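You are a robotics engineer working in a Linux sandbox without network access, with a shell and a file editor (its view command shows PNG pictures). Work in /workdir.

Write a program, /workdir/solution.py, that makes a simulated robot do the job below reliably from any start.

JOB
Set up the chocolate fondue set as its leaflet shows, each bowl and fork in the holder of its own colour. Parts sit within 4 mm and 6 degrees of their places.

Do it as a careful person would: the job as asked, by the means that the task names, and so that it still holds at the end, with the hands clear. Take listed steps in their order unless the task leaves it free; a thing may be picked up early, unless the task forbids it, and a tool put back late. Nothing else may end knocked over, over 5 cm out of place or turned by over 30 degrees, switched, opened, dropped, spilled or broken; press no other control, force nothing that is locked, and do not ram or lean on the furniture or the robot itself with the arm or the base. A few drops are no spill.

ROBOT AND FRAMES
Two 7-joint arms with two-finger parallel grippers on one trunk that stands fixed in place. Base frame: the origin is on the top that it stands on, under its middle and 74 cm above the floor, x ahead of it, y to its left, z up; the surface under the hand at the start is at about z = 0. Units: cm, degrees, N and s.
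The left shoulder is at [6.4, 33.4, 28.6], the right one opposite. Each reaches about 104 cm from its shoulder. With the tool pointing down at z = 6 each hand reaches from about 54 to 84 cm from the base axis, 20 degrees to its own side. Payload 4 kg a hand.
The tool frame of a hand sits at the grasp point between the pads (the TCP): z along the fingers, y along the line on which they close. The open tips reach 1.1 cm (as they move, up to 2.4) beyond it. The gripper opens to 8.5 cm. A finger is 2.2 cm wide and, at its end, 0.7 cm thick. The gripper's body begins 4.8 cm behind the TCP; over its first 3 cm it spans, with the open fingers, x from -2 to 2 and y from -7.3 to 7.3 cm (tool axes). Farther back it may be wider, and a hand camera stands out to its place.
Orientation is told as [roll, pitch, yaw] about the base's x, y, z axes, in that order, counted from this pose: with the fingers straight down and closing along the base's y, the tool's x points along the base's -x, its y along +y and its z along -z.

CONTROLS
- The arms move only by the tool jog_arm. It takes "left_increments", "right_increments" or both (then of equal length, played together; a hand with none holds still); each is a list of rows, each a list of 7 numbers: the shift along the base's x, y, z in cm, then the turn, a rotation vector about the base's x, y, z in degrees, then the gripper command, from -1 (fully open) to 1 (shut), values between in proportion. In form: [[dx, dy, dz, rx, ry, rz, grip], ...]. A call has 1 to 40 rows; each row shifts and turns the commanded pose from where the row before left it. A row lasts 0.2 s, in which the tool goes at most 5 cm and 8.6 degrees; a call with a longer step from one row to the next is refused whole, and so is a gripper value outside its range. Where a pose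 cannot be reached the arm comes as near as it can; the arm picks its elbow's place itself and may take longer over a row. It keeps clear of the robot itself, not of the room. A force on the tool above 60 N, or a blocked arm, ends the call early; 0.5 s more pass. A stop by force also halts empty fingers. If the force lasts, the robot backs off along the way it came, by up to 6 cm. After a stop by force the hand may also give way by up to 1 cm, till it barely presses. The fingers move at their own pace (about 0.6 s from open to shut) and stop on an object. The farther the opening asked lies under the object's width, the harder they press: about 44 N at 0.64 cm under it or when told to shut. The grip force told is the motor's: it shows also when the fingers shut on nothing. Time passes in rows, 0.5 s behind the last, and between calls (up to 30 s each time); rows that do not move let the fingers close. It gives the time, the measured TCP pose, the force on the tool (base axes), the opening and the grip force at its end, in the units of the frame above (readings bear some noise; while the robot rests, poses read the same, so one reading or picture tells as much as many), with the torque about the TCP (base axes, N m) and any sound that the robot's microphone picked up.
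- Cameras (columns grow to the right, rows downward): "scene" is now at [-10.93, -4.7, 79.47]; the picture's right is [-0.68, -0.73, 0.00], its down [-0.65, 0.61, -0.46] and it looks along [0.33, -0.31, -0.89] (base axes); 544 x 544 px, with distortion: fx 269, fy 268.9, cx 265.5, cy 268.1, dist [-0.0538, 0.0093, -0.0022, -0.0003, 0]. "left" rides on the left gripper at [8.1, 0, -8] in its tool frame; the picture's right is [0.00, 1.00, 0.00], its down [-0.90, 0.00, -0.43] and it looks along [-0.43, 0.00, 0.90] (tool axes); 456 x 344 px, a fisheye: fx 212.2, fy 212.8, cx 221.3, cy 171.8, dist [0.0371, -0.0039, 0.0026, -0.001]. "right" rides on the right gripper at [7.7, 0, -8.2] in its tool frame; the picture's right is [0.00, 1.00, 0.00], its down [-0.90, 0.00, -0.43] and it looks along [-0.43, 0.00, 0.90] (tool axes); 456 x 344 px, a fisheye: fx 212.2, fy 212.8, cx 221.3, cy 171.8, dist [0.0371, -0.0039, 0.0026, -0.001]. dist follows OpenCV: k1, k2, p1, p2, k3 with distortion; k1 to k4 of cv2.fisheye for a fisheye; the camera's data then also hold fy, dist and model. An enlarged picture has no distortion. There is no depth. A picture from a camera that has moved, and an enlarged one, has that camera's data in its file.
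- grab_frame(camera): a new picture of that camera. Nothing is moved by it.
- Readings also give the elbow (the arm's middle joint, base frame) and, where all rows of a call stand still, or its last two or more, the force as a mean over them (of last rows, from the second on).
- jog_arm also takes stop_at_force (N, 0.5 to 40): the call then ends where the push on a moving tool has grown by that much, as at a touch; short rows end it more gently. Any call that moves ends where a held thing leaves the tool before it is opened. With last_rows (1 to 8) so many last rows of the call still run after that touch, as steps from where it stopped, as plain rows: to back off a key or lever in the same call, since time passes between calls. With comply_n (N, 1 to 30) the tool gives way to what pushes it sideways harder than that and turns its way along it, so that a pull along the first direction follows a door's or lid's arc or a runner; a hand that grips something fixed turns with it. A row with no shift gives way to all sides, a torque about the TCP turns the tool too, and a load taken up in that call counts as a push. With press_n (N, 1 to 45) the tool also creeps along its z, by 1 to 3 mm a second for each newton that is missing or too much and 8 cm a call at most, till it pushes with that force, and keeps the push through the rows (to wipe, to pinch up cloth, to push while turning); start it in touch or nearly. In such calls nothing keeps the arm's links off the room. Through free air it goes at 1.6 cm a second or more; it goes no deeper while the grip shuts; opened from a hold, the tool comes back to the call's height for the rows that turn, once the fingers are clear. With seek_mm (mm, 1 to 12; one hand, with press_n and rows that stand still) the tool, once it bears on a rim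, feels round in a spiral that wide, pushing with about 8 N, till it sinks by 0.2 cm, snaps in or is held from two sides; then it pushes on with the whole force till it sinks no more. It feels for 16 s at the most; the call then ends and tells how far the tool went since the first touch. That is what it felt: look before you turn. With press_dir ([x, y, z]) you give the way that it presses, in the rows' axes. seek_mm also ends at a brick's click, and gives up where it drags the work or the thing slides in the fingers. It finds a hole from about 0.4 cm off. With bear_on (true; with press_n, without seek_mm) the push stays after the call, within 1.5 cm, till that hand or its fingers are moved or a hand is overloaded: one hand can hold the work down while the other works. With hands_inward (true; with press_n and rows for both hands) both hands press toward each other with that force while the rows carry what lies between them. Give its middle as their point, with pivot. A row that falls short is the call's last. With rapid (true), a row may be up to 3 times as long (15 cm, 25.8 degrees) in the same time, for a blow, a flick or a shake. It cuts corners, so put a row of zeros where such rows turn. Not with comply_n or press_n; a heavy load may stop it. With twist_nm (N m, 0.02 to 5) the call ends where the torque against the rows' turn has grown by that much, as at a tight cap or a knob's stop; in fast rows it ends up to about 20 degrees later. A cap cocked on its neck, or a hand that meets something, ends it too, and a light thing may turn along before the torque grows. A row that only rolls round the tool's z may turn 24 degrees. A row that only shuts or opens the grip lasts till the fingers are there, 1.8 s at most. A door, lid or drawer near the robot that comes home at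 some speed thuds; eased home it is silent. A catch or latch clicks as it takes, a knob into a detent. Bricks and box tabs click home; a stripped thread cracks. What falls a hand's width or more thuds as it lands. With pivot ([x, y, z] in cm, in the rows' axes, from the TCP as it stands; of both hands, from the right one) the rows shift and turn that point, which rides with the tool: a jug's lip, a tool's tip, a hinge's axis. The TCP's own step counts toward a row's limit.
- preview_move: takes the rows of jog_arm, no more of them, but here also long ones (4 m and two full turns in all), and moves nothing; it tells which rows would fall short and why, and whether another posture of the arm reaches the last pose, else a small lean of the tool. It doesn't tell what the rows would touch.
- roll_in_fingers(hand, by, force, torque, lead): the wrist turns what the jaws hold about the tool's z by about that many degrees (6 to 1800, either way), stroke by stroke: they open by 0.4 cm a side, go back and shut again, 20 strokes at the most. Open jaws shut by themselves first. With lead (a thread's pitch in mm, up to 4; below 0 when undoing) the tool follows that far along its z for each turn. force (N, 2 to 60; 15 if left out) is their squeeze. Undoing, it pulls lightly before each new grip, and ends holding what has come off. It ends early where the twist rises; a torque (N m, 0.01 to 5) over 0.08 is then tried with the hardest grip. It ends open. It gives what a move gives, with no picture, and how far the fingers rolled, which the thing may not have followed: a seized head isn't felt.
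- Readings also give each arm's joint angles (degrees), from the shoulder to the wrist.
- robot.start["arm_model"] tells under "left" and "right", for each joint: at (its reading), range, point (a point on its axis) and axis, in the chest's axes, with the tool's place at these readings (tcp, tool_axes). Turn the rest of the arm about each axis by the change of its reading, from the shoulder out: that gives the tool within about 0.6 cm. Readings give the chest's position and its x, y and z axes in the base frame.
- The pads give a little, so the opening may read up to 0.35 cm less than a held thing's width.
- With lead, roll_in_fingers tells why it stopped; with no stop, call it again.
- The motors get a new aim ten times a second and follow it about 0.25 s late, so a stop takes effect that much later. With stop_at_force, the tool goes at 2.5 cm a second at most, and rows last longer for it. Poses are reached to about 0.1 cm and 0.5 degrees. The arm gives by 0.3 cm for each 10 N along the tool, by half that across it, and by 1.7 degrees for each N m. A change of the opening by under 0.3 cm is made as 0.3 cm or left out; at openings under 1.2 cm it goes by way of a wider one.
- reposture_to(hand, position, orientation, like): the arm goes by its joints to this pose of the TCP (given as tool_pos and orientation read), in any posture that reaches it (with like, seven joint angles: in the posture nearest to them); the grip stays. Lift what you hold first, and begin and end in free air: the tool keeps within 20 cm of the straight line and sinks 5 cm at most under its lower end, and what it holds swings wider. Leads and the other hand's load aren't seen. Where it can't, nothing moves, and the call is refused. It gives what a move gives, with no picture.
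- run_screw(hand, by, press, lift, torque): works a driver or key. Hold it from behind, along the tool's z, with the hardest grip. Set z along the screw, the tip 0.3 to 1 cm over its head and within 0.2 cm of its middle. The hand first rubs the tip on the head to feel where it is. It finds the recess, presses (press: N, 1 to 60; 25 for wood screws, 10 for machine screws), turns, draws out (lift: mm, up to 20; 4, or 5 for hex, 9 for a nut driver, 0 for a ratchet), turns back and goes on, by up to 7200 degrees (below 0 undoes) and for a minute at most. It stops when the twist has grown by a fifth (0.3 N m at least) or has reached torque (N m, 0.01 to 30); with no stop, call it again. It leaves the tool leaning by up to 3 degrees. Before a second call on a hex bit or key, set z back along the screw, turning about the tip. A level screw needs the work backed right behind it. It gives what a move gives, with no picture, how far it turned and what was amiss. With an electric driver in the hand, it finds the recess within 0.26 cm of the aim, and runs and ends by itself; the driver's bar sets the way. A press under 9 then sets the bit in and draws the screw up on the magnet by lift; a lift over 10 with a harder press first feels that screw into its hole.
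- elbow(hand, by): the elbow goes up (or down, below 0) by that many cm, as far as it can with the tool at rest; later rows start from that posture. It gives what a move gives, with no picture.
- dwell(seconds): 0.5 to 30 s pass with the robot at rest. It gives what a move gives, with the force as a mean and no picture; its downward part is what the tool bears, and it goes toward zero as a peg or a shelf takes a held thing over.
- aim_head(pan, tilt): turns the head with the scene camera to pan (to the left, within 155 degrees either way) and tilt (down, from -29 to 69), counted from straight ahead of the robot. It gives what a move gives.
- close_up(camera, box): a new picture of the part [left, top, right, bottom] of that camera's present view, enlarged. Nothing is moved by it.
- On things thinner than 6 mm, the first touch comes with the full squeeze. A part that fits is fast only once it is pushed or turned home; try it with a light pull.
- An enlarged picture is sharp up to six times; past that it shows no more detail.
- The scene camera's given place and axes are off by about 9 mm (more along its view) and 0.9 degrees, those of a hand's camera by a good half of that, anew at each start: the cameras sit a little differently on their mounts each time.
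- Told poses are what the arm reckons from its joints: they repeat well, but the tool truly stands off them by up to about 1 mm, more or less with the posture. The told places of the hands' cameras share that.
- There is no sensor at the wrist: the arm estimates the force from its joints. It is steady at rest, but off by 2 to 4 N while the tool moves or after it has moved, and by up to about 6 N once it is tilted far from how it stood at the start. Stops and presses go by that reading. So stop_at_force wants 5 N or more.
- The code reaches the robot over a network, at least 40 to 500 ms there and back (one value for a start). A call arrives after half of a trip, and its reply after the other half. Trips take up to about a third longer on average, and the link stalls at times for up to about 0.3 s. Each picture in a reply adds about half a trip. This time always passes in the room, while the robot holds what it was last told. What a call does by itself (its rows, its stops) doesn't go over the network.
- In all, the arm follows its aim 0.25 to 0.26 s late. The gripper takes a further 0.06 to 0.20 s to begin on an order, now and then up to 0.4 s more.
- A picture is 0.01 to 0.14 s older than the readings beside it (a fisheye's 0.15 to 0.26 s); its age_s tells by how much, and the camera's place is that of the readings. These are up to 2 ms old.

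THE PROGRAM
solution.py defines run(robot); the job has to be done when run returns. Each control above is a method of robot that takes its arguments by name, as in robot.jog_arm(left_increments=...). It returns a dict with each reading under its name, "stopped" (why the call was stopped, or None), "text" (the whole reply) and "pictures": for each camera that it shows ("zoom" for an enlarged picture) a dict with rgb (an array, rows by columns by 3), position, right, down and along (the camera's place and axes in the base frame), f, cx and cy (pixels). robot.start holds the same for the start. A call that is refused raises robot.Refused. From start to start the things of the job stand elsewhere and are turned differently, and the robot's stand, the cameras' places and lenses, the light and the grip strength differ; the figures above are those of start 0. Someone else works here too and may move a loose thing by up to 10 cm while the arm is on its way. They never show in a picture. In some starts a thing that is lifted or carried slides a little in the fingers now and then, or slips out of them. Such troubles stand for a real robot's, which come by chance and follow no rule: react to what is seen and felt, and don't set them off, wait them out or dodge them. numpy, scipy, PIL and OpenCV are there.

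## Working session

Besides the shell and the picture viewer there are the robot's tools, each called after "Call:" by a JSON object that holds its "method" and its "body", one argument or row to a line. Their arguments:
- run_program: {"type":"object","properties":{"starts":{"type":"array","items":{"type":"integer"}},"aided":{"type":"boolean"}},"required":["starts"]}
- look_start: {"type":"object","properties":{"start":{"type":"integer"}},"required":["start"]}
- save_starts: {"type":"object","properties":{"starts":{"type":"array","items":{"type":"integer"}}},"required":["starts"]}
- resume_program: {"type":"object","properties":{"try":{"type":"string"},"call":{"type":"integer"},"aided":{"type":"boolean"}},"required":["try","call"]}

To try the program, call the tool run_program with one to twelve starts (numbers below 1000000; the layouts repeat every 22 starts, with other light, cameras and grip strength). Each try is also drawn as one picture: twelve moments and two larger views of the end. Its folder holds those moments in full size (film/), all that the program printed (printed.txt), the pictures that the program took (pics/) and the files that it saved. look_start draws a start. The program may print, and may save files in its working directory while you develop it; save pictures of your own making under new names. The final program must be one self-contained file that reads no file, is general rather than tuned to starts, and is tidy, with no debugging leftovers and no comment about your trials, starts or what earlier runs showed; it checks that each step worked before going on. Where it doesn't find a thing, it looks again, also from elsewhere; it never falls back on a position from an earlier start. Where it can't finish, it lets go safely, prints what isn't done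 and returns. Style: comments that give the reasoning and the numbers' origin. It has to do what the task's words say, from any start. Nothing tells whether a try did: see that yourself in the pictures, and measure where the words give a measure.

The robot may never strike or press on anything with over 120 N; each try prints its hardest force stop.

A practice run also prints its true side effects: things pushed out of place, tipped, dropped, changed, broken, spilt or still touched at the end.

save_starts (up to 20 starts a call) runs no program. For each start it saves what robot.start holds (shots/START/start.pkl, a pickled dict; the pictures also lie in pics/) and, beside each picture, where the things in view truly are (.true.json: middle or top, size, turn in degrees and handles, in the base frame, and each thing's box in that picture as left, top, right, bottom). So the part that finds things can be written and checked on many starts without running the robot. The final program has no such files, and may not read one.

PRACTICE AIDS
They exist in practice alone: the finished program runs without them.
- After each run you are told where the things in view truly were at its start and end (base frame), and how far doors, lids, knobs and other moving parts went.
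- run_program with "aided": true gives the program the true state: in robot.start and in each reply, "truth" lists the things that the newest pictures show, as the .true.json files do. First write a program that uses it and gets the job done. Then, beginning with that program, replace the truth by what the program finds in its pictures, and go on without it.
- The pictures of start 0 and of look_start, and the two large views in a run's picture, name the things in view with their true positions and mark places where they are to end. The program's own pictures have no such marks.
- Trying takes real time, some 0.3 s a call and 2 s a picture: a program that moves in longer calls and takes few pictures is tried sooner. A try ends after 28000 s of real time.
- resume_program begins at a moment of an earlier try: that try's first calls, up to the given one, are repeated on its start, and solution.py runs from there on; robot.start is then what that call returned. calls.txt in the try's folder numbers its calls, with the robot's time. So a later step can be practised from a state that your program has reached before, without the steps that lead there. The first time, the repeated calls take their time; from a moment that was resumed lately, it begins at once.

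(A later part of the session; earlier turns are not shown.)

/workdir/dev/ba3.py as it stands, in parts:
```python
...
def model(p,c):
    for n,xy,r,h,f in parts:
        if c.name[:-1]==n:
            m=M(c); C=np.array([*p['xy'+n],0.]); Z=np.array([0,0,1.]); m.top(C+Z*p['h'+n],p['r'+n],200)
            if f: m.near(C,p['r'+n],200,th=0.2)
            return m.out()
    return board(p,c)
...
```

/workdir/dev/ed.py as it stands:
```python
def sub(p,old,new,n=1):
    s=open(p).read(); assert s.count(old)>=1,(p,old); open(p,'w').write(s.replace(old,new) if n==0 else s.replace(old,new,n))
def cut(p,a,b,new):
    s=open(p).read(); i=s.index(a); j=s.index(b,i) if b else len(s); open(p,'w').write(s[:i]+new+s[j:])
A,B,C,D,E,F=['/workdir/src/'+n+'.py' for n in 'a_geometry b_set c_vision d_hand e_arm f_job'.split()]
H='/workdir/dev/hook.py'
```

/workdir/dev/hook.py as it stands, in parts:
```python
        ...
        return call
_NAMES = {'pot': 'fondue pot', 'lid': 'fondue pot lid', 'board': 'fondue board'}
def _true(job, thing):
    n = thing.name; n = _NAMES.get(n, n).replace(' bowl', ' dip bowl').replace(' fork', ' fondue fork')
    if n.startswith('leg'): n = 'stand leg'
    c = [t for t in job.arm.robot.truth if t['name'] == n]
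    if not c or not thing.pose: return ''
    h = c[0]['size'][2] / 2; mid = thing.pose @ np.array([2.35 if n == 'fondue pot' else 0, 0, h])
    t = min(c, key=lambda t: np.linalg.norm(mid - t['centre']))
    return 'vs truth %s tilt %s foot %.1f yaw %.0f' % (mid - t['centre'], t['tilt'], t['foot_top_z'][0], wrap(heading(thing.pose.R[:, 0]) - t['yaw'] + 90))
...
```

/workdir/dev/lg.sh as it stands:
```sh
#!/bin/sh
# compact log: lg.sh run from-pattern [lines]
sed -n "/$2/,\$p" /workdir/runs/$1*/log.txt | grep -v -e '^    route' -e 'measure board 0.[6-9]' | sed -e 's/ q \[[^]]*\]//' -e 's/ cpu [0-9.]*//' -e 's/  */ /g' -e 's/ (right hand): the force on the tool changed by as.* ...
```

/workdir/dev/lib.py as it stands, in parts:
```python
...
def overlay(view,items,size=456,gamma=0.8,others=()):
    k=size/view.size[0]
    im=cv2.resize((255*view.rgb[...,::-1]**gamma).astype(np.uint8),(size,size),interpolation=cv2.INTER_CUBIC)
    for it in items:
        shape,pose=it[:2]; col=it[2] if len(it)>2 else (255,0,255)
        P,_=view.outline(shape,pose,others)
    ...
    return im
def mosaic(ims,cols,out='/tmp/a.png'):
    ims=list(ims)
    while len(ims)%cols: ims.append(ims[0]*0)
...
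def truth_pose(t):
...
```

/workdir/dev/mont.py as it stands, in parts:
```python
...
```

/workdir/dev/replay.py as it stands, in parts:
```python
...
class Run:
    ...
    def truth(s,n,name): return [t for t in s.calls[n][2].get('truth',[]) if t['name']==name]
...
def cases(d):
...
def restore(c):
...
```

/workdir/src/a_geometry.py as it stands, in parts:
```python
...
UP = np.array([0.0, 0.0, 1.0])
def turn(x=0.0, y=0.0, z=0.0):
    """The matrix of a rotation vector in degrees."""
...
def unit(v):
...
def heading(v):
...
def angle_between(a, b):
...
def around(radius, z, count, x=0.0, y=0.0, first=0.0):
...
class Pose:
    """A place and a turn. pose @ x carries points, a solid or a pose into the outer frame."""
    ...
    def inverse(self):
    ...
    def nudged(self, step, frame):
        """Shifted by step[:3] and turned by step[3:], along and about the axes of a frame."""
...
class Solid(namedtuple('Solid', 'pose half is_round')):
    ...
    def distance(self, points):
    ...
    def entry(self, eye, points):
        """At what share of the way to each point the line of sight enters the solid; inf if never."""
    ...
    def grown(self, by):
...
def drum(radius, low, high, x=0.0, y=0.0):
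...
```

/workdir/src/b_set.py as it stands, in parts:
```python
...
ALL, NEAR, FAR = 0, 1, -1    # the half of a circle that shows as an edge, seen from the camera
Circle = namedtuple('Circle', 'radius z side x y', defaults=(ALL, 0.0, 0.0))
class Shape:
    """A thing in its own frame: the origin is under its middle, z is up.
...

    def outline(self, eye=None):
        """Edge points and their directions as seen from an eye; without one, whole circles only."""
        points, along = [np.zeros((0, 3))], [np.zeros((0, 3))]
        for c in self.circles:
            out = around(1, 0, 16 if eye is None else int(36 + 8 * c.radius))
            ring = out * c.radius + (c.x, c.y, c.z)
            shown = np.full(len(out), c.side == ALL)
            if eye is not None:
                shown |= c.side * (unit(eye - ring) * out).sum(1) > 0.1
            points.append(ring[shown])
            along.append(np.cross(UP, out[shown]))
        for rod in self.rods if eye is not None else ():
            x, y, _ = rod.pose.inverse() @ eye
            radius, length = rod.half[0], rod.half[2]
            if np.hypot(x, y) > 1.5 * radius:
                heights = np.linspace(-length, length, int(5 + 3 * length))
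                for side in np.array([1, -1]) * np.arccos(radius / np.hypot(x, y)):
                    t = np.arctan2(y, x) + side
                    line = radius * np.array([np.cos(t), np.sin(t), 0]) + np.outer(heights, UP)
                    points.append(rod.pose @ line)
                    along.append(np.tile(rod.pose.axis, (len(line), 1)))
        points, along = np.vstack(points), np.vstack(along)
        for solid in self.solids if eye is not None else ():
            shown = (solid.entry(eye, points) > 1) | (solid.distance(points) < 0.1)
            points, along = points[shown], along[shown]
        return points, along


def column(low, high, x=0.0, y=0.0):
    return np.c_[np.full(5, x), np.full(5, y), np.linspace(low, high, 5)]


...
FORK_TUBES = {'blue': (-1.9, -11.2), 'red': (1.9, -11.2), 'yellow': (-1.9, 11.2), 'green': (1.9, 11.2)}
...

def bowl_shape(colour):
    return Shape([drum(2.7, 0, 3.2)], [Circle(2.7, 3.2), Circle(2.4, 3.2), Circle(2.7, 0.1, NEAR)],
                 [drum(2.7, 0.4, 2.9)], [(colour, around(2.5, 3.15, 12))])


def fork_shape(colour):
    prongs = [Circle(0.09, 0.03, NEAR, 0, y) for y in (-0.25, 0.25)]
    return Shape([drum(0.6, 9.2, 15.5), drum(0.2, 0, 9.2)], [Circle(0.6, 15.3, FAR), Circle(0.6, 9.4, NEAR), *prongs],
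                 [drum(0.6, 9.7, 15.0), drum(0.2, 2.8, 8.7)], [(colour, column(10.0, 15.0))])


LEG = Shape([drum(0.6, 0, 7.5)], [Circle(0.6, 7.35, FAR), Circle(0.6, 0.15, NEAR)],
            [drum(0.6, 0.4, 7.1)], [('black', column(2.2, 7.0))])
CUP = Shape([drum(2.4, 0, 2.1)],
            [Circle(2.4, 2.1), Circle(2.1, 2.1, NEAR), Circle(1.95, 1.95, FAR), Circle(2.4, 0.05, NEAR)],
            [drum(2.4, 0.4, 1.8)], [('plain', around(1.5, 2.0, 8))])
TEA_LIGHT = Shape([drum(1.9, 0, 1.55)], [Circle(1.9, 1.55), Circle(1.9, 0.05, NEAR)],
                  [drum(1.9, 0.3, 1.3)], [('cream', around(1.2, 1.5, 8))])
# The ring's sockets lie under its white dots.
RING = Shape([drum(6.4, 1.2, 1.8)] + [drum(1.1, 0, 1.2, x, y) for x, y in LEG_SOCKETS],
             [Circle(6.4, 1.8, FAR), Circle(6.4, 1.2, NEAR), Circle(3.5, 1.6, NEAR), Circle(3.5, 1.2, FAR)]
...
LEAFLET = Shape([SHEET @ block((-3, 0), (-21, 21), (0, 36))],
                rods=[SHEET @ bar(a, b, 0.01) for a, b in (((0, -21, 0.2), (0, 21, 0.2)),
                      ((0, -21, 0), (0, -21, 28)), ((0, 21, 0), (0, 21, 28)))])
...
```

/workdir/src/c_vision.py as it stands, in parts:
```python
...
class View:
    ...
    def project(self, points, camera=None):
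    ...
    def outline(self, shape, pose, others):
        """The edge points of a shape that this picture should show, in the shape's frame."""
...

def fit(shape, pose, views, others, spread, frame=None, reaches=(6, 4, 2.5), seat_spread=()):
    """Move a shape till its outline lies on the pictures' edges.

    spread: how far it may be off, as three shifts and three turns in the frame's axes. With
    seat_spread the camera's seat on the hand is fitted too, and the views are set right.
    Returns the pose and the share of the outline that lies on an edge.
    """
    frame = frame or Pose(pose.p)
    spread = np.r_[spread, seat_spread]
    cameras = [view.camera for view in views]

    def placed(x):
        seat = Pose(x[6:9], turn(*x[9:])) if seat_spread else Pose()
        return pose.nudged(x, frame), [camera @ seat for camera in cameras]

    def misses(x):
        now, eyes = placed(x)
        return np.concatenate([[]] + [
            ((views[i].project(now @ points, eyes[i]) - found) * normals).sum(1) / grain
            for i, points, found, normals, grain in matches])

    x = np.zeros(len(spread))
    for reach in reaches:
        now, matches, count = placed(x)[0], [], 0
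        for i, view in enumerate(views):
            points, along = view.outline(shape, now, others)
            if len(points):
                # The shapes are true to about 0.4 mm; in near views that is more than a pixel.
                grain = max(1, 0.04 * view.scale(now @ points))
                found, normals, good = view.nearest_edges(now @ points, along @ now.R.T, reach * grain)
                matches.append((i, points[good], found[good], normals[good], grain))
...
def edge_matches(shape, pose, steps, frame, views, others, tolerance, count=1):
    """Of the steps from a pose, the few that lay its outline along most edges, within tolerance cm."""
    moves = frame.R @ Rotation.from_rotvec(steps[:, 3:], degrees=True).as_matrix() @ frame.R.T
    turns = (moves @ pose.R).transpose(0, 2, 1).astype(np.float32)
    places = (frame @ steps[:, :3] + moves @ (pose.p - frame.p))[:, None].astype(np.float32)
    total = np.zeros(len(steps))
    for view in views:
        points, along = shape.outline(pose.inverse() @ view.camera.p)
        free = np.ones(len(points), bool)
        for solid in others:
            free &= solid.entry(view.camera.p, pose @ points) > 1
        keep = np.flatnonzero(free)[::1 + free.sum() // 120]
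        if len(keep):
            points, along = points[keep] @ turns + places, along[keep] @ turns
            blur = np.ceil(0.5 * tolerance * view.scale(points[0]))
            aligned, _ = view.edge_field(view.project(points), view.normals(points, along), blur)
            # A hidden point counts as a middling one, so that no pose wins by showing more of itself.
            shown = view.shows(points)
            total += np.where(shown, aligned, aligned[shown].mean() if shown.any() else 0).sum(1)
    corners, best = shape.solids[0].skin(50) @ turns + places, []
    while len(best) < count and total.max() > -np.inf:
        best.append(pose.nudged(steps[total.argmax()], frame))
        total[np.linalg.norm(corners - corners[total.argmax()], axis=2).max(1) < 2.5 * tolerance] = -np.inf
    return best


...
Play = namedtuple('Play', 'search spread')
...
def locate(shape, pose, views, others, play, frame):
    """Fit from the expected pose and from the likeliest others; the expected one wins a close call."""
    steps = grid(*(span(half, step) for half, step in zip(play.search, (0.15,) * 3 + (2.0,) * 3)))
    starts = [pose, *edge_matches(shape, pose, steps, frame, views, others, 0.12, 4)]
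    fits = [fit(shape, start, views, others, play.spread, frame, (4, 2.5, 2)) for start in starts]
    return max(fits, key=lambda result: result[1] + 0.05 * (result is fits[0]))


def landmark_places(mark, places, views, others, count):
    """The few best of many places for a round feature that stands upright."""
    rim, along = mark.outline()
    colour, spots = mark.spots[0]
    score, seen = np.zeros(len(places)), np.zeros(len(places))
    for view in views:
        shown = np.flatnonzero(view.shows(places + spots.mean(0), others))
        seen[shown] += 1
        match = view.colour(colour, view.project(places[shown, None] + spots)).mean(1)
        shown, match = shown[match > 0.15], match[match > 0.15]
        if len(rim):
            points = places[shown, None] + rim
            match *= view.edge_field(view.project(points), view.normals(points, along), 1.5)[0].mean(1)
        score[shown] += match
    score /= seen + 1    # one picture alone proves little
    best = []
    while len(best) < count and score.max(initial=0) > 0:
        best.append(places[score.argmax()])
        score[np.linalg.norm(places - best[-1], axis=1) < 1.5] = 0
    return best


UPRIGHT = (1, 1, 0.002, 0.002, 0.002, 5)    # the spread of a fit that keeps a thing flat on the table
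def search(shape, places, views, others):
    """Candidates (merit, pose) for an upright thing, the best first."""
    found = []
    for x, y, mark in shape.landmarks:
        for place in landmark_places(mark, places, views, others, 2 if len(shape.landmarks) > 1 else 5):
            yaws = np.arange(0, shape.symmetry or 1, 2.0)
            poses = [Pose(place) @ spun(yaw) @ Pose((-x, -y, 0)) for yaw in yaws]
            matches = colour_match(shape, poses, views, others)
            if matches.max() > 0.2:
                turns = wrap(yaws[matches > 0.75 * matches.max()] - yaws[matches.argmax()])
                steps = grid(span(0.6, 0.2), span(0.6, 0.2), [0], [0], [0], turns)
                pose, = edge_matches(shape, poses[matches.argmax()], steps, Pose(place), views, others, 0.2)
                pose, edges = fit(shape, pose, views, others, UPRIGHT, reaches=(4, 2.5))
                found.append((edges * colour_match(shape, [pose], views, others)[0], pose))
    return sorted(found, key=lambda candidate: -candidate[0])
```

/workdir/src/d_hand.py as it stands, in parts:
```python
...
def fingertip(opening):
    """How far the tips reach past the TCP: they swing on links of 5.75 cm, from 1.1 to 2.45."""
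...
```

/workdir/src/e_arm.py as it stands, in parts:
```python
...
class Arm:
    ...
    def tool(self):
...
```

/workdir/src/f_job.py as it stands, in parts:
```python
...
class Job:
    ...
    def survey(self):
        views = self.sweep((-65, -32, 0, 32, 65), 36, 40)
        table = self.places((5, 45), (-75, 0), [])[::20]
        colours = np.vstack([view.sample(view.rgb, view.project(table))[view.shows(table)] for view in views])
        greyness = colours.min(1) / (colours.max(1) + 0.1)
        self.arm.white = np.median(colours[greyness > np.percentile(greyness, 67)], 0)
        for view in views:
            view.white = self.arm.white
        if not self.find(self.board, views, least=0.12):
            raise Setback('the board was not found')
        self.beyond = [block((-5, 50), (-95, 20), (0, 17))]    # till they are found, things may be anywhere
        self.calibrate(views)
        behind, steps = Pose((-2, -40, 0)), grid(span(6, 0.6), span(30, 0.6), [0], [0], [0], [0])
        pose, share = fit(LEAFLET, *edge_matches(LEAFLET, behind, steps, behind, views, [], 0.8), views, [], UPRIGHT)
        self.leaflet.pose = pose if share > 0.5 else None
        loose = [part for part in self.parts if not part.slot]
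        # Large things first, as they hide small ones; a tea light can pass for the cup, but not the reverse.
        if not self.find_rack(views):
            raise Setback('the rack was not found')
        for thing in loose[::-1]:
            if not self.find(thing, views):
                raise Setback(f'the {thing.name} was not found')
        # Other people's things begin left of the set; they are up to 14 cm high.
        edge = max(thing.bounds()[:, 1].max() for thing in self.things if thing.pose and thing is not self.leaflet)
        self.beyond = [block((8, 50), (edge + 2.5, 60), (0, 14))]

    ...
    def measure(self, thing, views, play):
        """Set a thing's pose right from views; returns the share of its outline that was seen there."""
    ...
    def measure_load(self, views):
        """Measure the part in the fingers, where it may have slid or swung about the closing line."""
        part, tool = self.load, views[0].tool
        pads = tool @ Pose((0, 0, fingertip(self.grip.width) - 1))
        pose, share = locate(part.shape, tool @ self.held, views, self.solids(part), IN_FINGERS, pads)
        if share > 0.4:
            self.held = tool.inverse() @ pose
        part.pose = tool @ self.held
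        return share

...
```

```bash
cd /workdir; ls runs | tail -20; cat /tmp/c5.py; ls runs/014_start0 runs/014_start0/dbg | head -100 | tr '\n' ' '
```

```text
009_start17
009_start2
009_start4
009_start5
009_start7
010_start1
011_start1
012_start1
013_start0
013_start2
013_start3
013_start4
013_start5
013_start6
014_start0
014_start2
014_start3
014_start4
014_start5
014_start6
import sys;sys.path.insert(0,'/workdir/dev')
from replay import *
ims=[]
for d in ('014_start0','014_start2','014_start3','014_start5'):
    seen=set()
    for c in cases(d):
        if c['kind']=='measure_load' and 'fork' in c['name'] and c['name'] not in seen:
            seen.add(c['name']); j,t,V=restore(c); v=V[0]; h0=j.held; p0=v.tool@h0; s=j.measure_load(V)
            im=(255*v.rgb[...,::-1]).astype('u1'); u=v.project(t.pose.p); x0=int(u[0])-35
            crop=cv2.resize(im[:, x0:x0+70],None,fx=2,fy=2,interpolation=cv2.INTER_CUBIC)
            for pose,col,x in ((p0,(0,255,255),8),(t.pose,(255,0,255),132)):
                e=unit((pose.inverse()@v.camera.p)*(1,1,0))
                for q in ((0,0,0),e*.6+(0,0,9.4),-e*.6+(0,0,15.3)):
                    y=int(v.project(pose@np.array(q,float))[1]*2+1); cv2.line(crop,(x-25,y),(x+25,y),col,1)
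            cv2.putText(crop,d[-1]+' %.2f'%s,(2,905),0,.5,(0,255,0)); ims.append(crop[:,:140] if crop.shape[1]==140 else np.zeros((912,140,3),'u1'))
mosaic(ims,len(ims))
runs/014_start0: calls.txt cases.pkl dbg film film.png log.txt pics printed.txt rec.pkl solution.py  runs/014_start0/dbg: 028_burnercup_m.png 032_burnercup_m.png 038_board_m.png 038_burnercup_h.png 045_board_m.png 045_burnercup_m.png 048_tealight_m.png 052_tealight_m.png 058_board_m.png 058_tealight_h.png 065_board_m.png 065_tealight_m.png 068_leg1_m.png 072_leg1_m.png 078_board_m.png 078_leg1_h.png 082_board_m.png 082_leg1_h.png 089_board_m.png 089_leg1_m.png 092_leg2_m.png 096_leg2_m.png 102_board_m.png 102_leg2_h.png 109_board_m.png 109_leg2_m.png 112_leg3_m.png 116_leg3_m.png 122_board_m.png 122_leg3_h.png 129_board_m.png 129_leg3_m.png 132_potring_m.png 136_potring_m.png 142_board_m.png 142_potring_h.png 149_board_m.png 149_potring_m.png 153_bluebowl_m.png 157_bluebowl_m.png 164_bluebowl_h.png 164_board_m.png 171_bluebowl_m.png 171_board_m.png 174_redbowl_m.png 178_redbowl_m.png 184_board_m.png 184_redbowl_h.png 191_board_m.png 191_redbowl_m.png 194_yellowbowl_m.png 198_yellowbowl_m.png 204_board_m.png 204_yellowbowl_h.png 211_board_m.png 211_yellowbowl_m.png 214_greenbowl_m.png 218_greenbowl_m.png 224_board_m.png 224_greenbowl_h.png 231_board_m.png 231_greenbowl_m.png 234_pot_m.png 238_pot_m.png 244_board_m.png 244_pot_h.png 251_board_m.png 251_pot_m.png 254_lid_m.png 258_lid_m.png 264_board_m.png 264_lid_h.png 271_board_m.png 271_lid_m.png 274_bluefork_m.png 278_bluefork_m.png 285_bluefork_h.png 285_board_m.png 289_bluefork_h.png 289_board_m.png 296_bluefork_h.png 296_board_m.png 300_bluefork_h.png 300_board_m.png 304_bluefork_h.png 304_board_m.png 311_bluefork_h.png 
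```

View /workdir/start0/pics/000_scene.png

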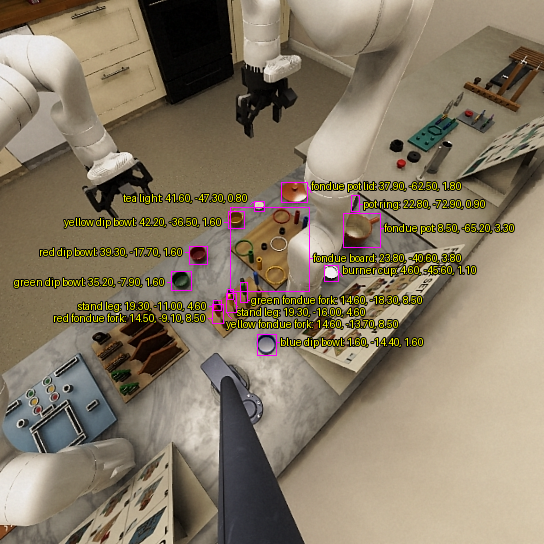

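```bash
cd /workdir/runs/014_start0/dbg; python3 /workdir/dev/mont.py /tmp/a.png 3 456 274_bluefork_m.png 278_bluefork_m.png 285_bluefork_h.png 285_board_m.png 289_bluefork_h.png 296_bluefork_h.png; cd /workdir; dev/lg.sh 014_start0 '== blue fork' 30
```

```text
== blue fork #271 [ 14.87 -22.85 0.8 ] tilt 0.0 grip: polar [13.74 49.06 16.15 11.17] tilt 15 w 1.2 posture [27.86 53.5 5.47]
 measure blue fork 0.96 [ 14.1 -23.02 0.81] tilt 3.7 
 measure blue fork 0.89 [ 14.13 -22.98 0.74] tilt 3.5 
 load 0.66 held [ 4.5 0.02 15.08] [-0.07 5.8 0.13] slid [0.77 0.02 0.18] 
 sight errors [0.63 8.95 5.49 0. ]
 load 0.61 held [ 4.65 0.05 14.97] [-0.18 6.56 0.25] slid [0.93 0.05 0.07] 
 sight errors [0.24 9.48 0.85 0. ]
 #291 jog 29 rows t=498 [ 23.35 -52.75 22.81] F [-0.6, 0.0, 1.2] w 1.21 stopped in row 8 TOUCH
 load 0.66 held [ 5.64 0.07 14.55] [-0.25 12.88 0.49] slid [ 1.92 0.07 -0.35] 
 sight errors [1.1 9.5 6.49 0. ]
 load 0.62 held [ 4.62 0.03 14.9 ] [-0.12 6.06 0.28] slid [0.9 0.03 0. ] 
 sight errors [1.03 9.62 6.69 0. ]
 load 0.60 held [ 4.54 0.02 14.93] [-0.07 5.64 0.2 ] slid [0.82 0.02 0.04] 
 sight errors [0.15 9.43 0.63 0. ]
 #306 jog 29 rows t=514 [ 23.21 -52.71 22.83] F [-1.6, 1.2, 2.0] w 1.21 stopped in row 8 TOUCH
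 load 0.59 held [ 4.54 0.04 14.93] [-0.13 5.67 0.25] slid [0.82 0.04 0.04] 
 sight errors [0.09 9.53 0.24 0. ]
 #313 jog 29 rows t=522 [ 23.26 -52.64 22.82] F [0.0, -0.3, 0.6] w 1.21 stopped in row 8 TOUCH
 load 0.60 held [ 4.54 0.03 14.94] [-0.08 5.67 0.19] slid [0.82 0.03 0.04] 
 sight errors [0.06 9.48 0.32 0. ]
 #320 jog 29 rows t=530 [ 23.26 -52.67 22.81] F [-0.4, -0.1, 0.3] w 1.21 stopped in row 8 TOUCH
 load 0.66 held [ 5.16 0.05 14.95] [-0.18 10.32 0.51] slid [1.44 0.05 0.05] 
 sight errors [0.59 9.27 4.79 0. ]
 !! Setback in put : it does not go in
Traceback (most recent call last):
 File "solution.py", line 1184, in run
 self.put(part)
 ~~~~~~~~^^^^^^
 File "solution.py", line 1248, in g
 try: r = f(s, *a, **k)
```

View /tmp/a.png

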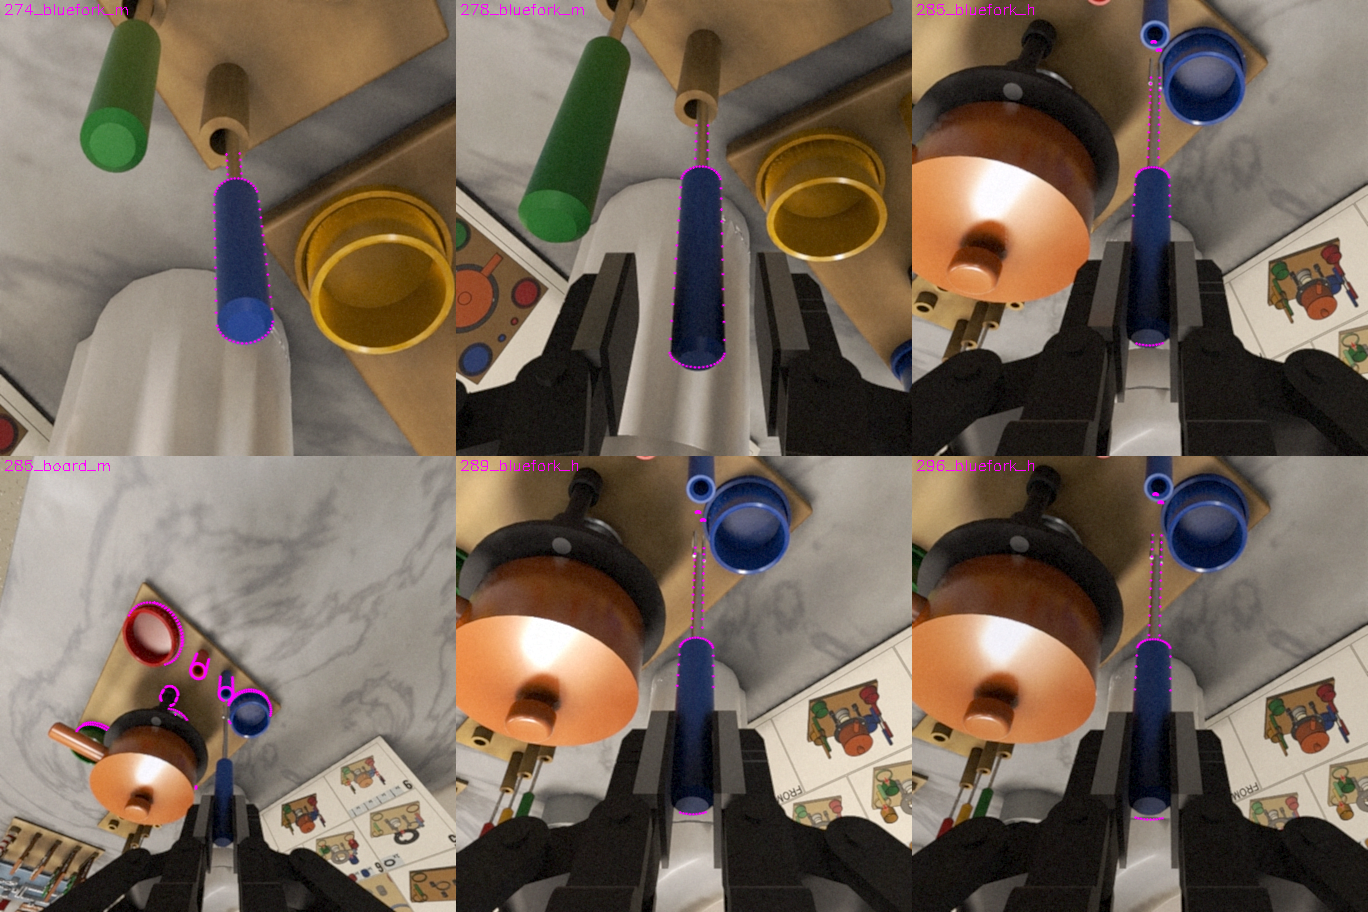

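```bash
cd /workdir; cp -r src /tmp/src_014; python3 - <<'E'
import sys;sys.path.insert(0,'dev')
from ed import *
cut(B,"    def outline(self, eye=None):","def column(",'''    def outline(self, eye=None):
        """Edge points and their directions as seen from an eye; without one, the upper rims only."""
        edges = [(np.zeros((0, 3)), np.zeros((0, 3)), np.zeros(0, bool))]
        for c in self.circles:
            out = around(1, 0, 16 if eye is None else int(20 + 14 * c.radius))
            ring = out * c.radius + (c.x, c.y, c.z)
            if eye is None:
                shown = np.full(len(out), c.side == ALL and c.z > 0.5)
            else:
                shown = (c.side == ALL) | (c.side * (unit(eye - ring) * out).sum(1) > 0.1)
            edges.append((ring[shown], np.cross(UP, out[shown]), np.full(shown.sum(), c.side != ALL)))
        for rod in self.rods if eye is not None else ():
            x, y, _ = rod.pose.inverse() @ eye
            radius, length = rod.half[0], rod.half[2]
            if np.hypot(x, y) > 1.5 * radius:
                heights = np.linspace(-length, length, int(5 + 3 * length))
                for side in np.array([1, -1]) * np.arccos(radius / np.hypot(x, y)):
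                    t = np.arctan2(y, x) + side
                    line = radius * np.array([np.cos(t), np.sin(t), 0]) + np.outer(heights, UP)
                    edges.append((rod.pose @ line, np.tile(rod.pose.axis, (len(line), 1)), np.zeros(len(line), bool)))
        points, along, halved = map(np.concatenate, zip(*edges))
        shown = np.ones(len(points), bool)
        for solid in self.solids if eye is not None else ():
            # Half circles may lie in a hollow, which the solid round them does not model.
            shown &= (solid.grown(-0.03).entry(eye, points) > 1) | halved & (solid.distance(points) < 0.1)
        return points[shown], along[shown]


''')
cut(B,"def bowl_shape","# The ring's sockets",'''def bowl_shape(colour):
    return Shape([drum(2.7, 0, 3.2)], [Circle(2.7, 3.2), Circle(2.4, 3.2), Circle(2.7, 0.1)],
                 [drum(2.7, 0.4, 2.9)], [(colour, around(2.5, 3.15, 12))])


def fork_shape(colour):
    """The handle has 2 mm chamfers. The prongs mirror their surroundings and give no sure edges."""
    return Shape([drum(0.6, 9.4, 15.3), drum(0.4, 9.2, 15.5), drum(0.2, 0, 9.2)],
                 [Circle(0.4, 15.5), Circle(0.6, 15.3), Circle(0.6, 9.4), Circle(0.4, 9.2)],
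                 [drum(0.6, 9.7, 15.0), drum(0.2, 2.8, 8.7)], [(colour, column(10.0, 15.0))])


LEG = Shape([drum(0.6, 0, 7.5)], [Circle(0.6, 7.35, FAR), Circle(0.6, 0.15, NEAR)],
            [drum(0.6, 0.4, 7.1)], [('black', column(2.2, 7.0))])
CUP = Shape([drum(2.4, 0, 2.1)],
            [Circle(2.4, 2.1), Circle(2.1, 2.1, NEAR), Circle(1.95, 1.95, FAR), Circle(2.4, 0.05)],
            [drum(2.4, 0.4, 1.8)], [('plain', around(1.5, 2.0, 8))])
TEA_LIGHT = Shape([drum(1.9, 0, 1.55)], [Circle(1.9, 1.55), Circle(1.9, 0.05)],
                  [drum(1.9, 0.3, 1.3)], [('cream', around(1.2, 1.5, 8))])
''')
sub(C,"def fit(shape, pose, views, others, spread, frame=None, reaches=(6, 4, 2.5), seat_spread=()):","def fit(shape, pose, views, others, spread, frame=None, reaches=(4, 2.5, 2), start=0, seat_spread=()):")
sub(C,"""    spread: how far it may be off, as three shifts and three turns in the frame's axes. With
    seat_spread the camera's seat on the hand is fitted too, and the views are set right.""","""    spread: how far it may be off, as three shifts and three turns in the frame's axes; start: a
    first guess at these. With seat_spread the camera's seat on the hand is fitted too, and the
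    views are set right.""")
sub(C,"    x = np.zeros(len(spread))\n","    x = np.zeros(len(spread)) + start\n")
sub(C,"best.append(pose.nudged(steps[total.argmax()], frame))","best.append(steps[total.argmax()])")
cut(C,"    starts = [pose, *edge_matches","def landmark_places",'''    fits = [fit(shape, pose, views, others, play.spread, frame)]
    for step in edge_matches(shape, pose, steps, frame, views, others, 0.12, 4):
        fits.append(fit(shape, pose, views, others, np.hypot(play.spread, np.divide(play.search, 3)), frame, start=step))
    return max(fits, key=lambda result: result[1] + 0.05 * (result is fits[0]))


''')
sub(C,"""                pose, = edge_matches(shape, poses[matches.argmax()], steps, Pose(place), views, others, 0.2)
                pose, edges = fit(shape, pose, views, others, UPRIGHT, reaches=(4, 2.5))""","""                pose = poses[matches.argmax()]
                step, = edge_matches(shape, pose, steps, Pose(place), views, others, 0.2)
                pose, edges = fit(shape, pose.nudged(step, Pose(place)), views, others, UPRIGHT)""")
sub(F,"""        pose, share = fit(LEAFLET, *edge_matches(LEAFLET, behind, steps, behind, views, [], 0.8), views, [], UPRIGHT)""","""        step, = edge_matches(LEAFLET, behind, steps, behind, views, [], 0.8)
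        pose, share = fit(LEAFLET, behind.nudged(step, behind), views, [], UPRIGHT, reaches=(6, 4, 2.5))""")
sub(F,"""        pads = tool @ Pose((0, 0, fingertip(self.grip.width) - 1))
""","""        pads = Pose(tool @ (0, 0, fingertip(self.grip.width) - 1), turn(z=heading(tool.R[:, 1]) - 90))
""")
E
cat > /tmp/c6.py <<'E'
import sys;sys.path.insert(0,'/workdir/dev')
from replay import *
ims=[]
pat=sys.argv[1]
for d in sys.argv[2:]:
    seen=set()
    for c in cases(d):
        if c['kind']=='measure_load' and re.search(pat,c['name']) and c['name'] not in seen:
            seen.add(c['name']); j,t,V=restore(c); v=V[0]; h0=j.held; p0=v.tool@h0; s=j.measure_load(V)
            f=Pose(R=turn(z=heading(v.tool.R[:,1])-90)).inverse()
            print(d[-2:],c['name'],'%.2f'%s,'foot',f@(t.pose.p-p0.p),'top',f@(t.pose@(0,0,14)-p0@(0,0,14)))
            u=v.project(t.pose.p); im=overlay(v,[(t.shape,p0,(0,255,255)),(t.shape,t.pose)],912); x0=int(u[0]*2)-70
            ims.append(im[:,max(x0,0):max(x0,0)+140])
mosaic(ims,min(len(ims),10))
E
python3 /tmp/c6.py fork 014_start0 014_start2 014_start3 014_start4 014_start5 014_start6
```

```text
t0 blue fork 0.81 foot [-0.06  0.01  0.02] top [-0.01 -0.    0.02]
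t2 blue fork 0.85 foot [-0.16 -0.02  0.01] top [-0.   -0.03  0.01]
t2 red fork 0.83 foot [-0.14 -0.03 -0.  ] top [-0.03  0.01 -0.  ]
t2 yellow fork 0.76 foot [-0.12  0.01  0.02] top [0.02 0.05 0.02]
t2 green fork 0.88 foot [-0.09 -0.04  0.04] top [-0.01 -0.06  0.04]
t3 blue fork 0.84 foot [-0.09  0.01  0.01] top [0.03 0.04 0.01]
t3 red fork 0.84 foot [-0.04  0.01  0.02] top [-0.01  0.05  0.02]
t3 yellow fork 0.86 foot [-0.   -0.07  0.02] top [0.03 0.01 0.02]
t3 green fork 0.80 foot [ 0.02 -0.05  0.04] top [0.05 0.   0.04]
t4 blue fork 0.90 foot [-0.01  0.04  0.  ] top [-0.    0.05  0.  ]
t4 red fork 0.83 foot [-0.04  0.04  0.  ] top [-0.01  0.01  0.  ]
t4 yellow fork 0.83 foot [ 0.1  -0.   -0.02] top [ 0.   -0.02 -0.02]
t4 green fork 0.86 foot [-0.03 -0.01  0.  ] top [-0.01 -0.03  0.  ]
t5 blue fork 0.84 foot [-0.03 -0.07  0.01] top [-0.   -0.09  0.01]
t5 red fork 0.83 foot [ 0.04 -0.01 -0.01] top [ 0.   -0.08 -0.01]
t5 yellow fork 0.80 foot [ 0.    0.   -0.01] top [-0.   -0.02 -0.01]
t5 green fork 0.90 foot [-0.8  -0.06  0.03] top [-0.07 -0.    0.01]
t6 red fork 0.80 foot [ 0.04 -0.05 -0.01] top [ 0.   -0.11 -0.01]
t6 yellow fork 0.91 foot [ 0.08 -0.05 -0.01] top [ 0.01 -0.06 -0.01]
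t6 green fork 0.79 foot [ 0.01 -0.02 -0.  ] top [ 0.01  0.   -0.  ]
```

```bash
cd /workdir; cat > dev/reg.py <<'E'
"regression: redo the recorded measurements, summarise by part and kind"
import sys;sys.path.insert(0,'/workdir/dev')
from replay import *
from collections import defaultdict
NAMES={'pot':'fondue pot','lid':'fondue pot lid','board':'fondue board'}
def err(c,t):
    n=t.name; n=NAMES.get(n,n).replace(' bowl',' dip bowl').replace(' fork',' fondue fork')
    if n.startswith('leg'): n='stand leg'
    T=c['run'].truth(c['n'],n)
    if not T: return np.nan
    mid=t.pose@np.array([2.35 if n=='fondue pot' else 0,0,T[0]['size'][2]/2])
    return min(np.linalg.norm(mid-x['centre']) for x in T)
R=defaultdict(list)
for d in sys.argv[2:]:
    for c in cases(d):
        if not re.search(sys.argv[1],c['name']): continue
        j,t,V=restore(c)
        if c['kind']=='measure_load':
            p0=V[0].tool@j.held; s=j.measure_load(V); k='hand'
        else:
            p0=t.pose; play=Play(*c['args'][0]); s=j.measure(t,V,play); k='seat' if play.search[3]==4 and play.search[0]==0.3 else 'look%d'%len(V)
        R[c['name'].split()[-1] if 'leg' not in c['name'] else 'leg',k].append((s,err(c,t),np.linalg.norm(t.pose.p-p0.p),angle_between(t.pose.axis,p0.axis)))
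for k,v in sorted(R.items()):
    v=np.array(v); print('%-14s n %2d share min %.2f med %.2f | err med %.2f max %.2f | moved med %.2f max %.2f | turned max %.1f'%(' '.join(k),len(v),v[:,0].min(),np.median(v[:,0]),np.nanmedian(v[:,1]),np.nanmax(v[:,1]),np.median(v[:,2]),v[:,2].max(),v[:,3].max()))
E
time python3 dev/reg.py '^[^b]|bowl|blue|burner' 014_start2 014_start3 014_start4 014_start5 014_start6 2>&1 | tail -40
```

```text
bowl hand      n 20 share min 0.65 med 0.92 | err med 0.08 max 0.13 | moved med 0.11 max 0.27 | turned max 2.3
bowl look1     n 20 share min 0.91 med 0.96 | err med 0.08 max 0.15 | moved med 0.08 max 0.22 | turned max 0.1
bowl look2     n 20 share min 0.70 med 0.94 | err med 0.08 max 0.13 | moved med 0.06 max 0.16 | turned max 0.1
bowl seat      n 20 share min 0.94 med 0.98 | err med 0.05 max 0.13 | moved med 0.06 max 0.11 | turned max 0.4
cup hand       n  5 share min 0.85 med 0.92 | err med 0.08 max 0.11 | moved med 0.04 max 0.08 | turned max 0.6
cup look1      n  5 share min 0.89 med 0.92 | err med 0.10 max 0.12 | moved med 0.08 max 0.09 | turned max 0.0
cup look2      n  5 share min 0.89 med 0.91 | err med 0.11 max 0.13 | moved med 0.07 max 0.10 | turned max 0.1
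cup seat       n  5 share min 0.91 med 0.94 | err med 0.09 max 0.11 | moved med 0.07 max 0.09 | turned max 0.1
fork hand      n 25 share min 0.76 med 0.84 | err med 0.10 max 0.27 | moved med 0.07 max 1.28 | turned max 5.6
fork look1     n 20 share min 0.81 med 0.92 | err med 0.09 max 0.14 | moved med 0.83 max 0.94 | turned max 3.7
fork look2     n 20 share min 0.79 med 0.88 | err med 0.08 max 0.29 | moved med 0.05 max 0.54 | turned max 2.1
fork seat      n 19 share min 0.32 med 0.61 | err med 0.18 max 0.53 | moved med 0.12 max 1.26 | turned max 4.9
leg hand       n 17 share min 0.91 med 1.00 | err med 0.13 max 0.20 | moved med 0.22 max 0.33 | turned max 3.2
leg look1      n 15 share min 0.97 med 1.00 | err med 0.08 max 0.16 | moved med 0.10 max 0.18 | turned max 0.3
leg look2      n 15 share min 0.85 med 0.92 | err med 0.08 max 0.19 | moved med 0.10 max 0.18 | turned max 1.7
leg seat       n 15 share min 0.92 med 0.97 | err med 0.08 max 0.14 | moved med 0.10 max 0.15 | turned max 0.4
lid hand       n  5 share min 0.94 med 0.94 | err med 0.09 max 0.11 | moved med 0.04 max 0.08 | turned max 1.8
lid look1      n  5 share min 0.92 med 0.93 | err med 0.09 max 0.13 | moved med 0.09 max 0.15 | turned max 0.0
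lid look2      n  5 share min 0.91 med 0.94 | err med 0.09 max 0.17 | moved med 0.01 max 0.11 | turned max 0.1
lid seat       n  5 share min 0.87 med 0.89 | err med 0.06 max 0.15 | moved med 0.14 max 0.20 | turned max 1.3
light hand     n  5 share min 0.94 med 0.96 | err med 0.11 max 0.14 | moved med 0.03 max 0.06 | turned max 0.3
light look1    n  5 share min 0.86 med 0.95 | err med 0.10 max 0.16 | moved med 0.08 max 0.13 | turned max 0.0
light look2    n  5 share min 0.89 med 0.94 | err med 0.09 max 0.17 | moved med 0.03 max 0.10 | turned max 0.0
light seat     n  5 share min 0.91 med 0.93 | err med 0.12 max 0.13 | moved med 0.07 max 0.12 | turned max 0.4
pot hand       n  5 share min 0.75 med 0.85 | err med 0.11 max 0.24 | moved med 0.10 max 0.24 | turned max 0.7
pot look1      n  6 share min 0.92 med 0.97 | err med 0.12 max 0.18 | moved med 0.07 max 0.14 | turned max 0.1
pot look2      n  6 share min 0.56 med 0.89 | err med 0.13 max 8.48 | moved med 0.02 max 0.04 | turned max 0.1
pot seat       n  5 share min 0.91 med 0.92 | err med 0.11 max 0.19 | moved med 0.15 max 0.22 | turned max 0.5
ring hand      n  5 share min 0.75 med 0.81 | err med 0.08 max 0.11 | moved med 0.14 max 0.18 | turned max 0.7
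ring look1     n  5 share min 0.73 med 0.78 | err med 0.04 max 0.16 | moved med 0.05 max 0.10 | turned max 0.1
ring look2     n  5 share min 0.66 med 0.76 | err med 0.05 max 0.16 | moved med 0.02 max 0.05 | turned max 0.1
ring seat      n  5 share min 0.73 med 0.75 | err med 0.05 max 0.08 | moved med 0.06 max 0.10 | turned max 0.7
real	0m59.850s
user	0m59.202s
sys	0m0.872s
```

```bash
cd /workdir; cat > /tmp/f1.py <<'E'
import sys;sys.path.insert(0,'/workdir/dev')
from replay import *
for d in sys.argv[1:]:
    r=Run(d); last={}
    for n,c in enumerate(r.calls):
        for t in c[2].get('truth',[]) or []: last[t['name']]=t
    b=truth_pose(last['fondue board'])
    for col,xy in FORK_TUBES.items():
        t=last.get(col+' fondue fork')
        if t: print(d[-2:],col,b.inverse()@np.array(t['centre'])-(*xy,0),t['tilt'],t['yaw'],t['foot_top_z'])
print(t)
E
python3 /tmp/f1.py 014_start2 014_start3 014_start4 014_start5; cat runs/014_start2/printed.txt | head -30; ls runs/014_start2
```

```text
t2 red [-0.1 -0.4  9.4] 3 -21.0 [1.6, 17.1]
t2 yellow [-0.   0.3  9.4] 2 20.0 [1.6, 17.1]
t2 green [-0.2  0.3  9.3] 4 39.0 [1.6, 17.1]
t3 red [-0.01  0.33  9.3 ] 3 10.0 [1.6, 17.1]
t3 yellow [ 0.3  -0.03  9.4 ] 3 23.0 [1.6, 17.1]
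t3 green [-0.4   0.23  9.3 ] 4 50.0 [1.6, 17.1]
t4 red [-0.1 -0.3  9.4] 2 -9.0 [1.6, 17.1]
t4 yellow [-0.2  0.1  9.4] 1 50.0 [1.6, 17.1]
t4 green [0.3 0.3 9.4] 4 41.0 [1.6, 17.1]
t5 red [-0.1 -0.3  9.3] 3 -10.0 [1.6, 17.1]
t5 yellow [-0.2 -0.3  9.4] 2 140.0 [1.6, 17.1]
t5 green [0.3 0.3 9.4] 4 42.0 [1.6, 17.1]
{'name': 'green fondue fork', 'centre': [27.2, -20.0, 9.4], 'size': [1.2, 1.2, 15.5], 'yaw': 42.0, 'tilt': 4, 'foot_top_z': [1.6, 17.1]}
calls.txt
cases.pkl
dbg
film
film.png
log.txt
pics
printed.txt
rec.pkl
solution.py
```

```bash
cd /workdir; cat > /tmp/w.py <<'E'
import sys;sys.path.insert(0,'/workdir/dev')
from replay import *
from collections import defaultdict
W=defaultdict(list)
for d in ('014_start0','014_start2','014_start3','014_start4','014_start5','014_start6'):
    for c in cases(d):
        if c['kind']=='measure_load':
            r=[x[2] for x in c['run'].calls[:c['n']] if 'right_grip_width' in x[2]][-1]
            W[c['name'].split()[-1] if 'leg' not in c['name'] else 'leg',c['width']].append(r['right_grip_width'])
    for i,(n,k,r) in enumerate(c['run'].calls):
        if r.get('stopped') and 'left the' in r['stopped']:
            print(d,i,len(k['right_increments']),r['text'][:1500]); print([x[2].get('right_grip_width') for x in c['run'].calls[i:i+3]])
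for k,v in sorted(W.items()): print(k,min(v),max(v),len(v))
E
python3 /tmp/w.py; grep -h '^==' runs/014*/log.txt | awk '{print $2,$3}' >/dev/null; grep -h 'route top' runs/014_start[2345]/log.txt | awk '{print $3}' | tr '\n' ' '
```

```text
014_start6 275 40 t: 489.5
left_tool_pos: [58.07, 33.04, 38.96]
left_orientation: [-0.2, 0.2, 39.9]
left_wrist_force: [0.3, 0.5, 0.1]
left_moment: [0.1, -0.15, 0.11]
left_grip_width: 8.52
left_finger_force: 0.0
left_joint angles: [4.6, 29.9, 10.5, 51.3, -5.6, 99.2, 143.8]
left_elbow: [27.09, 31.91, 65.01]
right_tool_pos: [20.51, -21.99, 36.14]
right_orientation: [-2.4, -15.7, -141.9]
right_wrist_force: [-0.5, 0.4, 0.8]
right_moment: [-0.2, -0.02, 0.07]
right_grip_width: 0.0
right_finger_force: 29.9
right_joint angles: [1.0, -6.3, -29.0, 103.6, -3.1, 97.8, 8.4]
right_elbow: [1.11, -33.69, 70.38]
right joints allow a turn about the tool's z of: [190.0, -170.0]
chest position: [-0.01, 0.01, 28.58]
chest axes: [[1.0, 0.0, 0.0], [0.0, 1.0, 0.0], [0.0, 0.0, 1.0]]
head pan, tilt: [-37.5, 62.1]
heard: thud
stopped in row 15 (right hand): the held thing left the tool; the commanded pose is now the measured one
[0.0, 0.0, 8.52]
('bowl', np.float64(0.6)) 0.61 0.65 2
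('bowl', np.float64(0.7)) 0.68 0.76 6
('bowl', np.float64(0.8)) 0.68 0.72 3
('bowl', np.float64(0.9)) 0.87 0.87 1
('bowl', 5.4) 5.21 5.4 12
('cup', 4.8) 4.73 4.79 6
('fork', 1.2) 1.15 1.22 33
('leg', 1.2) 1.15 1.2 21
('lid', 2.2) 2.35 2.4 6
('light', 3.8) 3.72 3.81 6
('pot', np.float64(0.5)) 0.4 0.61 4
('pot', np.float64(0.6)) 0.65 0.67 2
('ring', np.float64(3.1)) 2.81 3.0 6
40 40 40 40 40 40 28 28 28 15 11 10 15 18 15 16 18 16 18 16 15 17 15 12 15 12 10 13 9 15 20 22 24 27 27 24 33 24 27 24 27 40 40 40 40 40 40 28 28 28 9 11 10 15 15 16 18 16 15 16 15 17 16 13 9 12 16 16 9 15 20 22 24 27 36 24 26 27 27 24 27 24 27 40 40 40 40 40 40 28 28 28 9 13 10 15 18 16 18 15 16 14 16 15 18 19 13 9 12 16 16 9 15 23 23 23 20 23 24 27 36 24 33 24 26 24 26 40 40 40 40 40 40 28 28 28 12 13 11 15 18 16 18 16 14 16 15 18 16 16 9 12 16 13 16 16 20 23 24 27 36 24 33 24 26 26 24 26 27 
```

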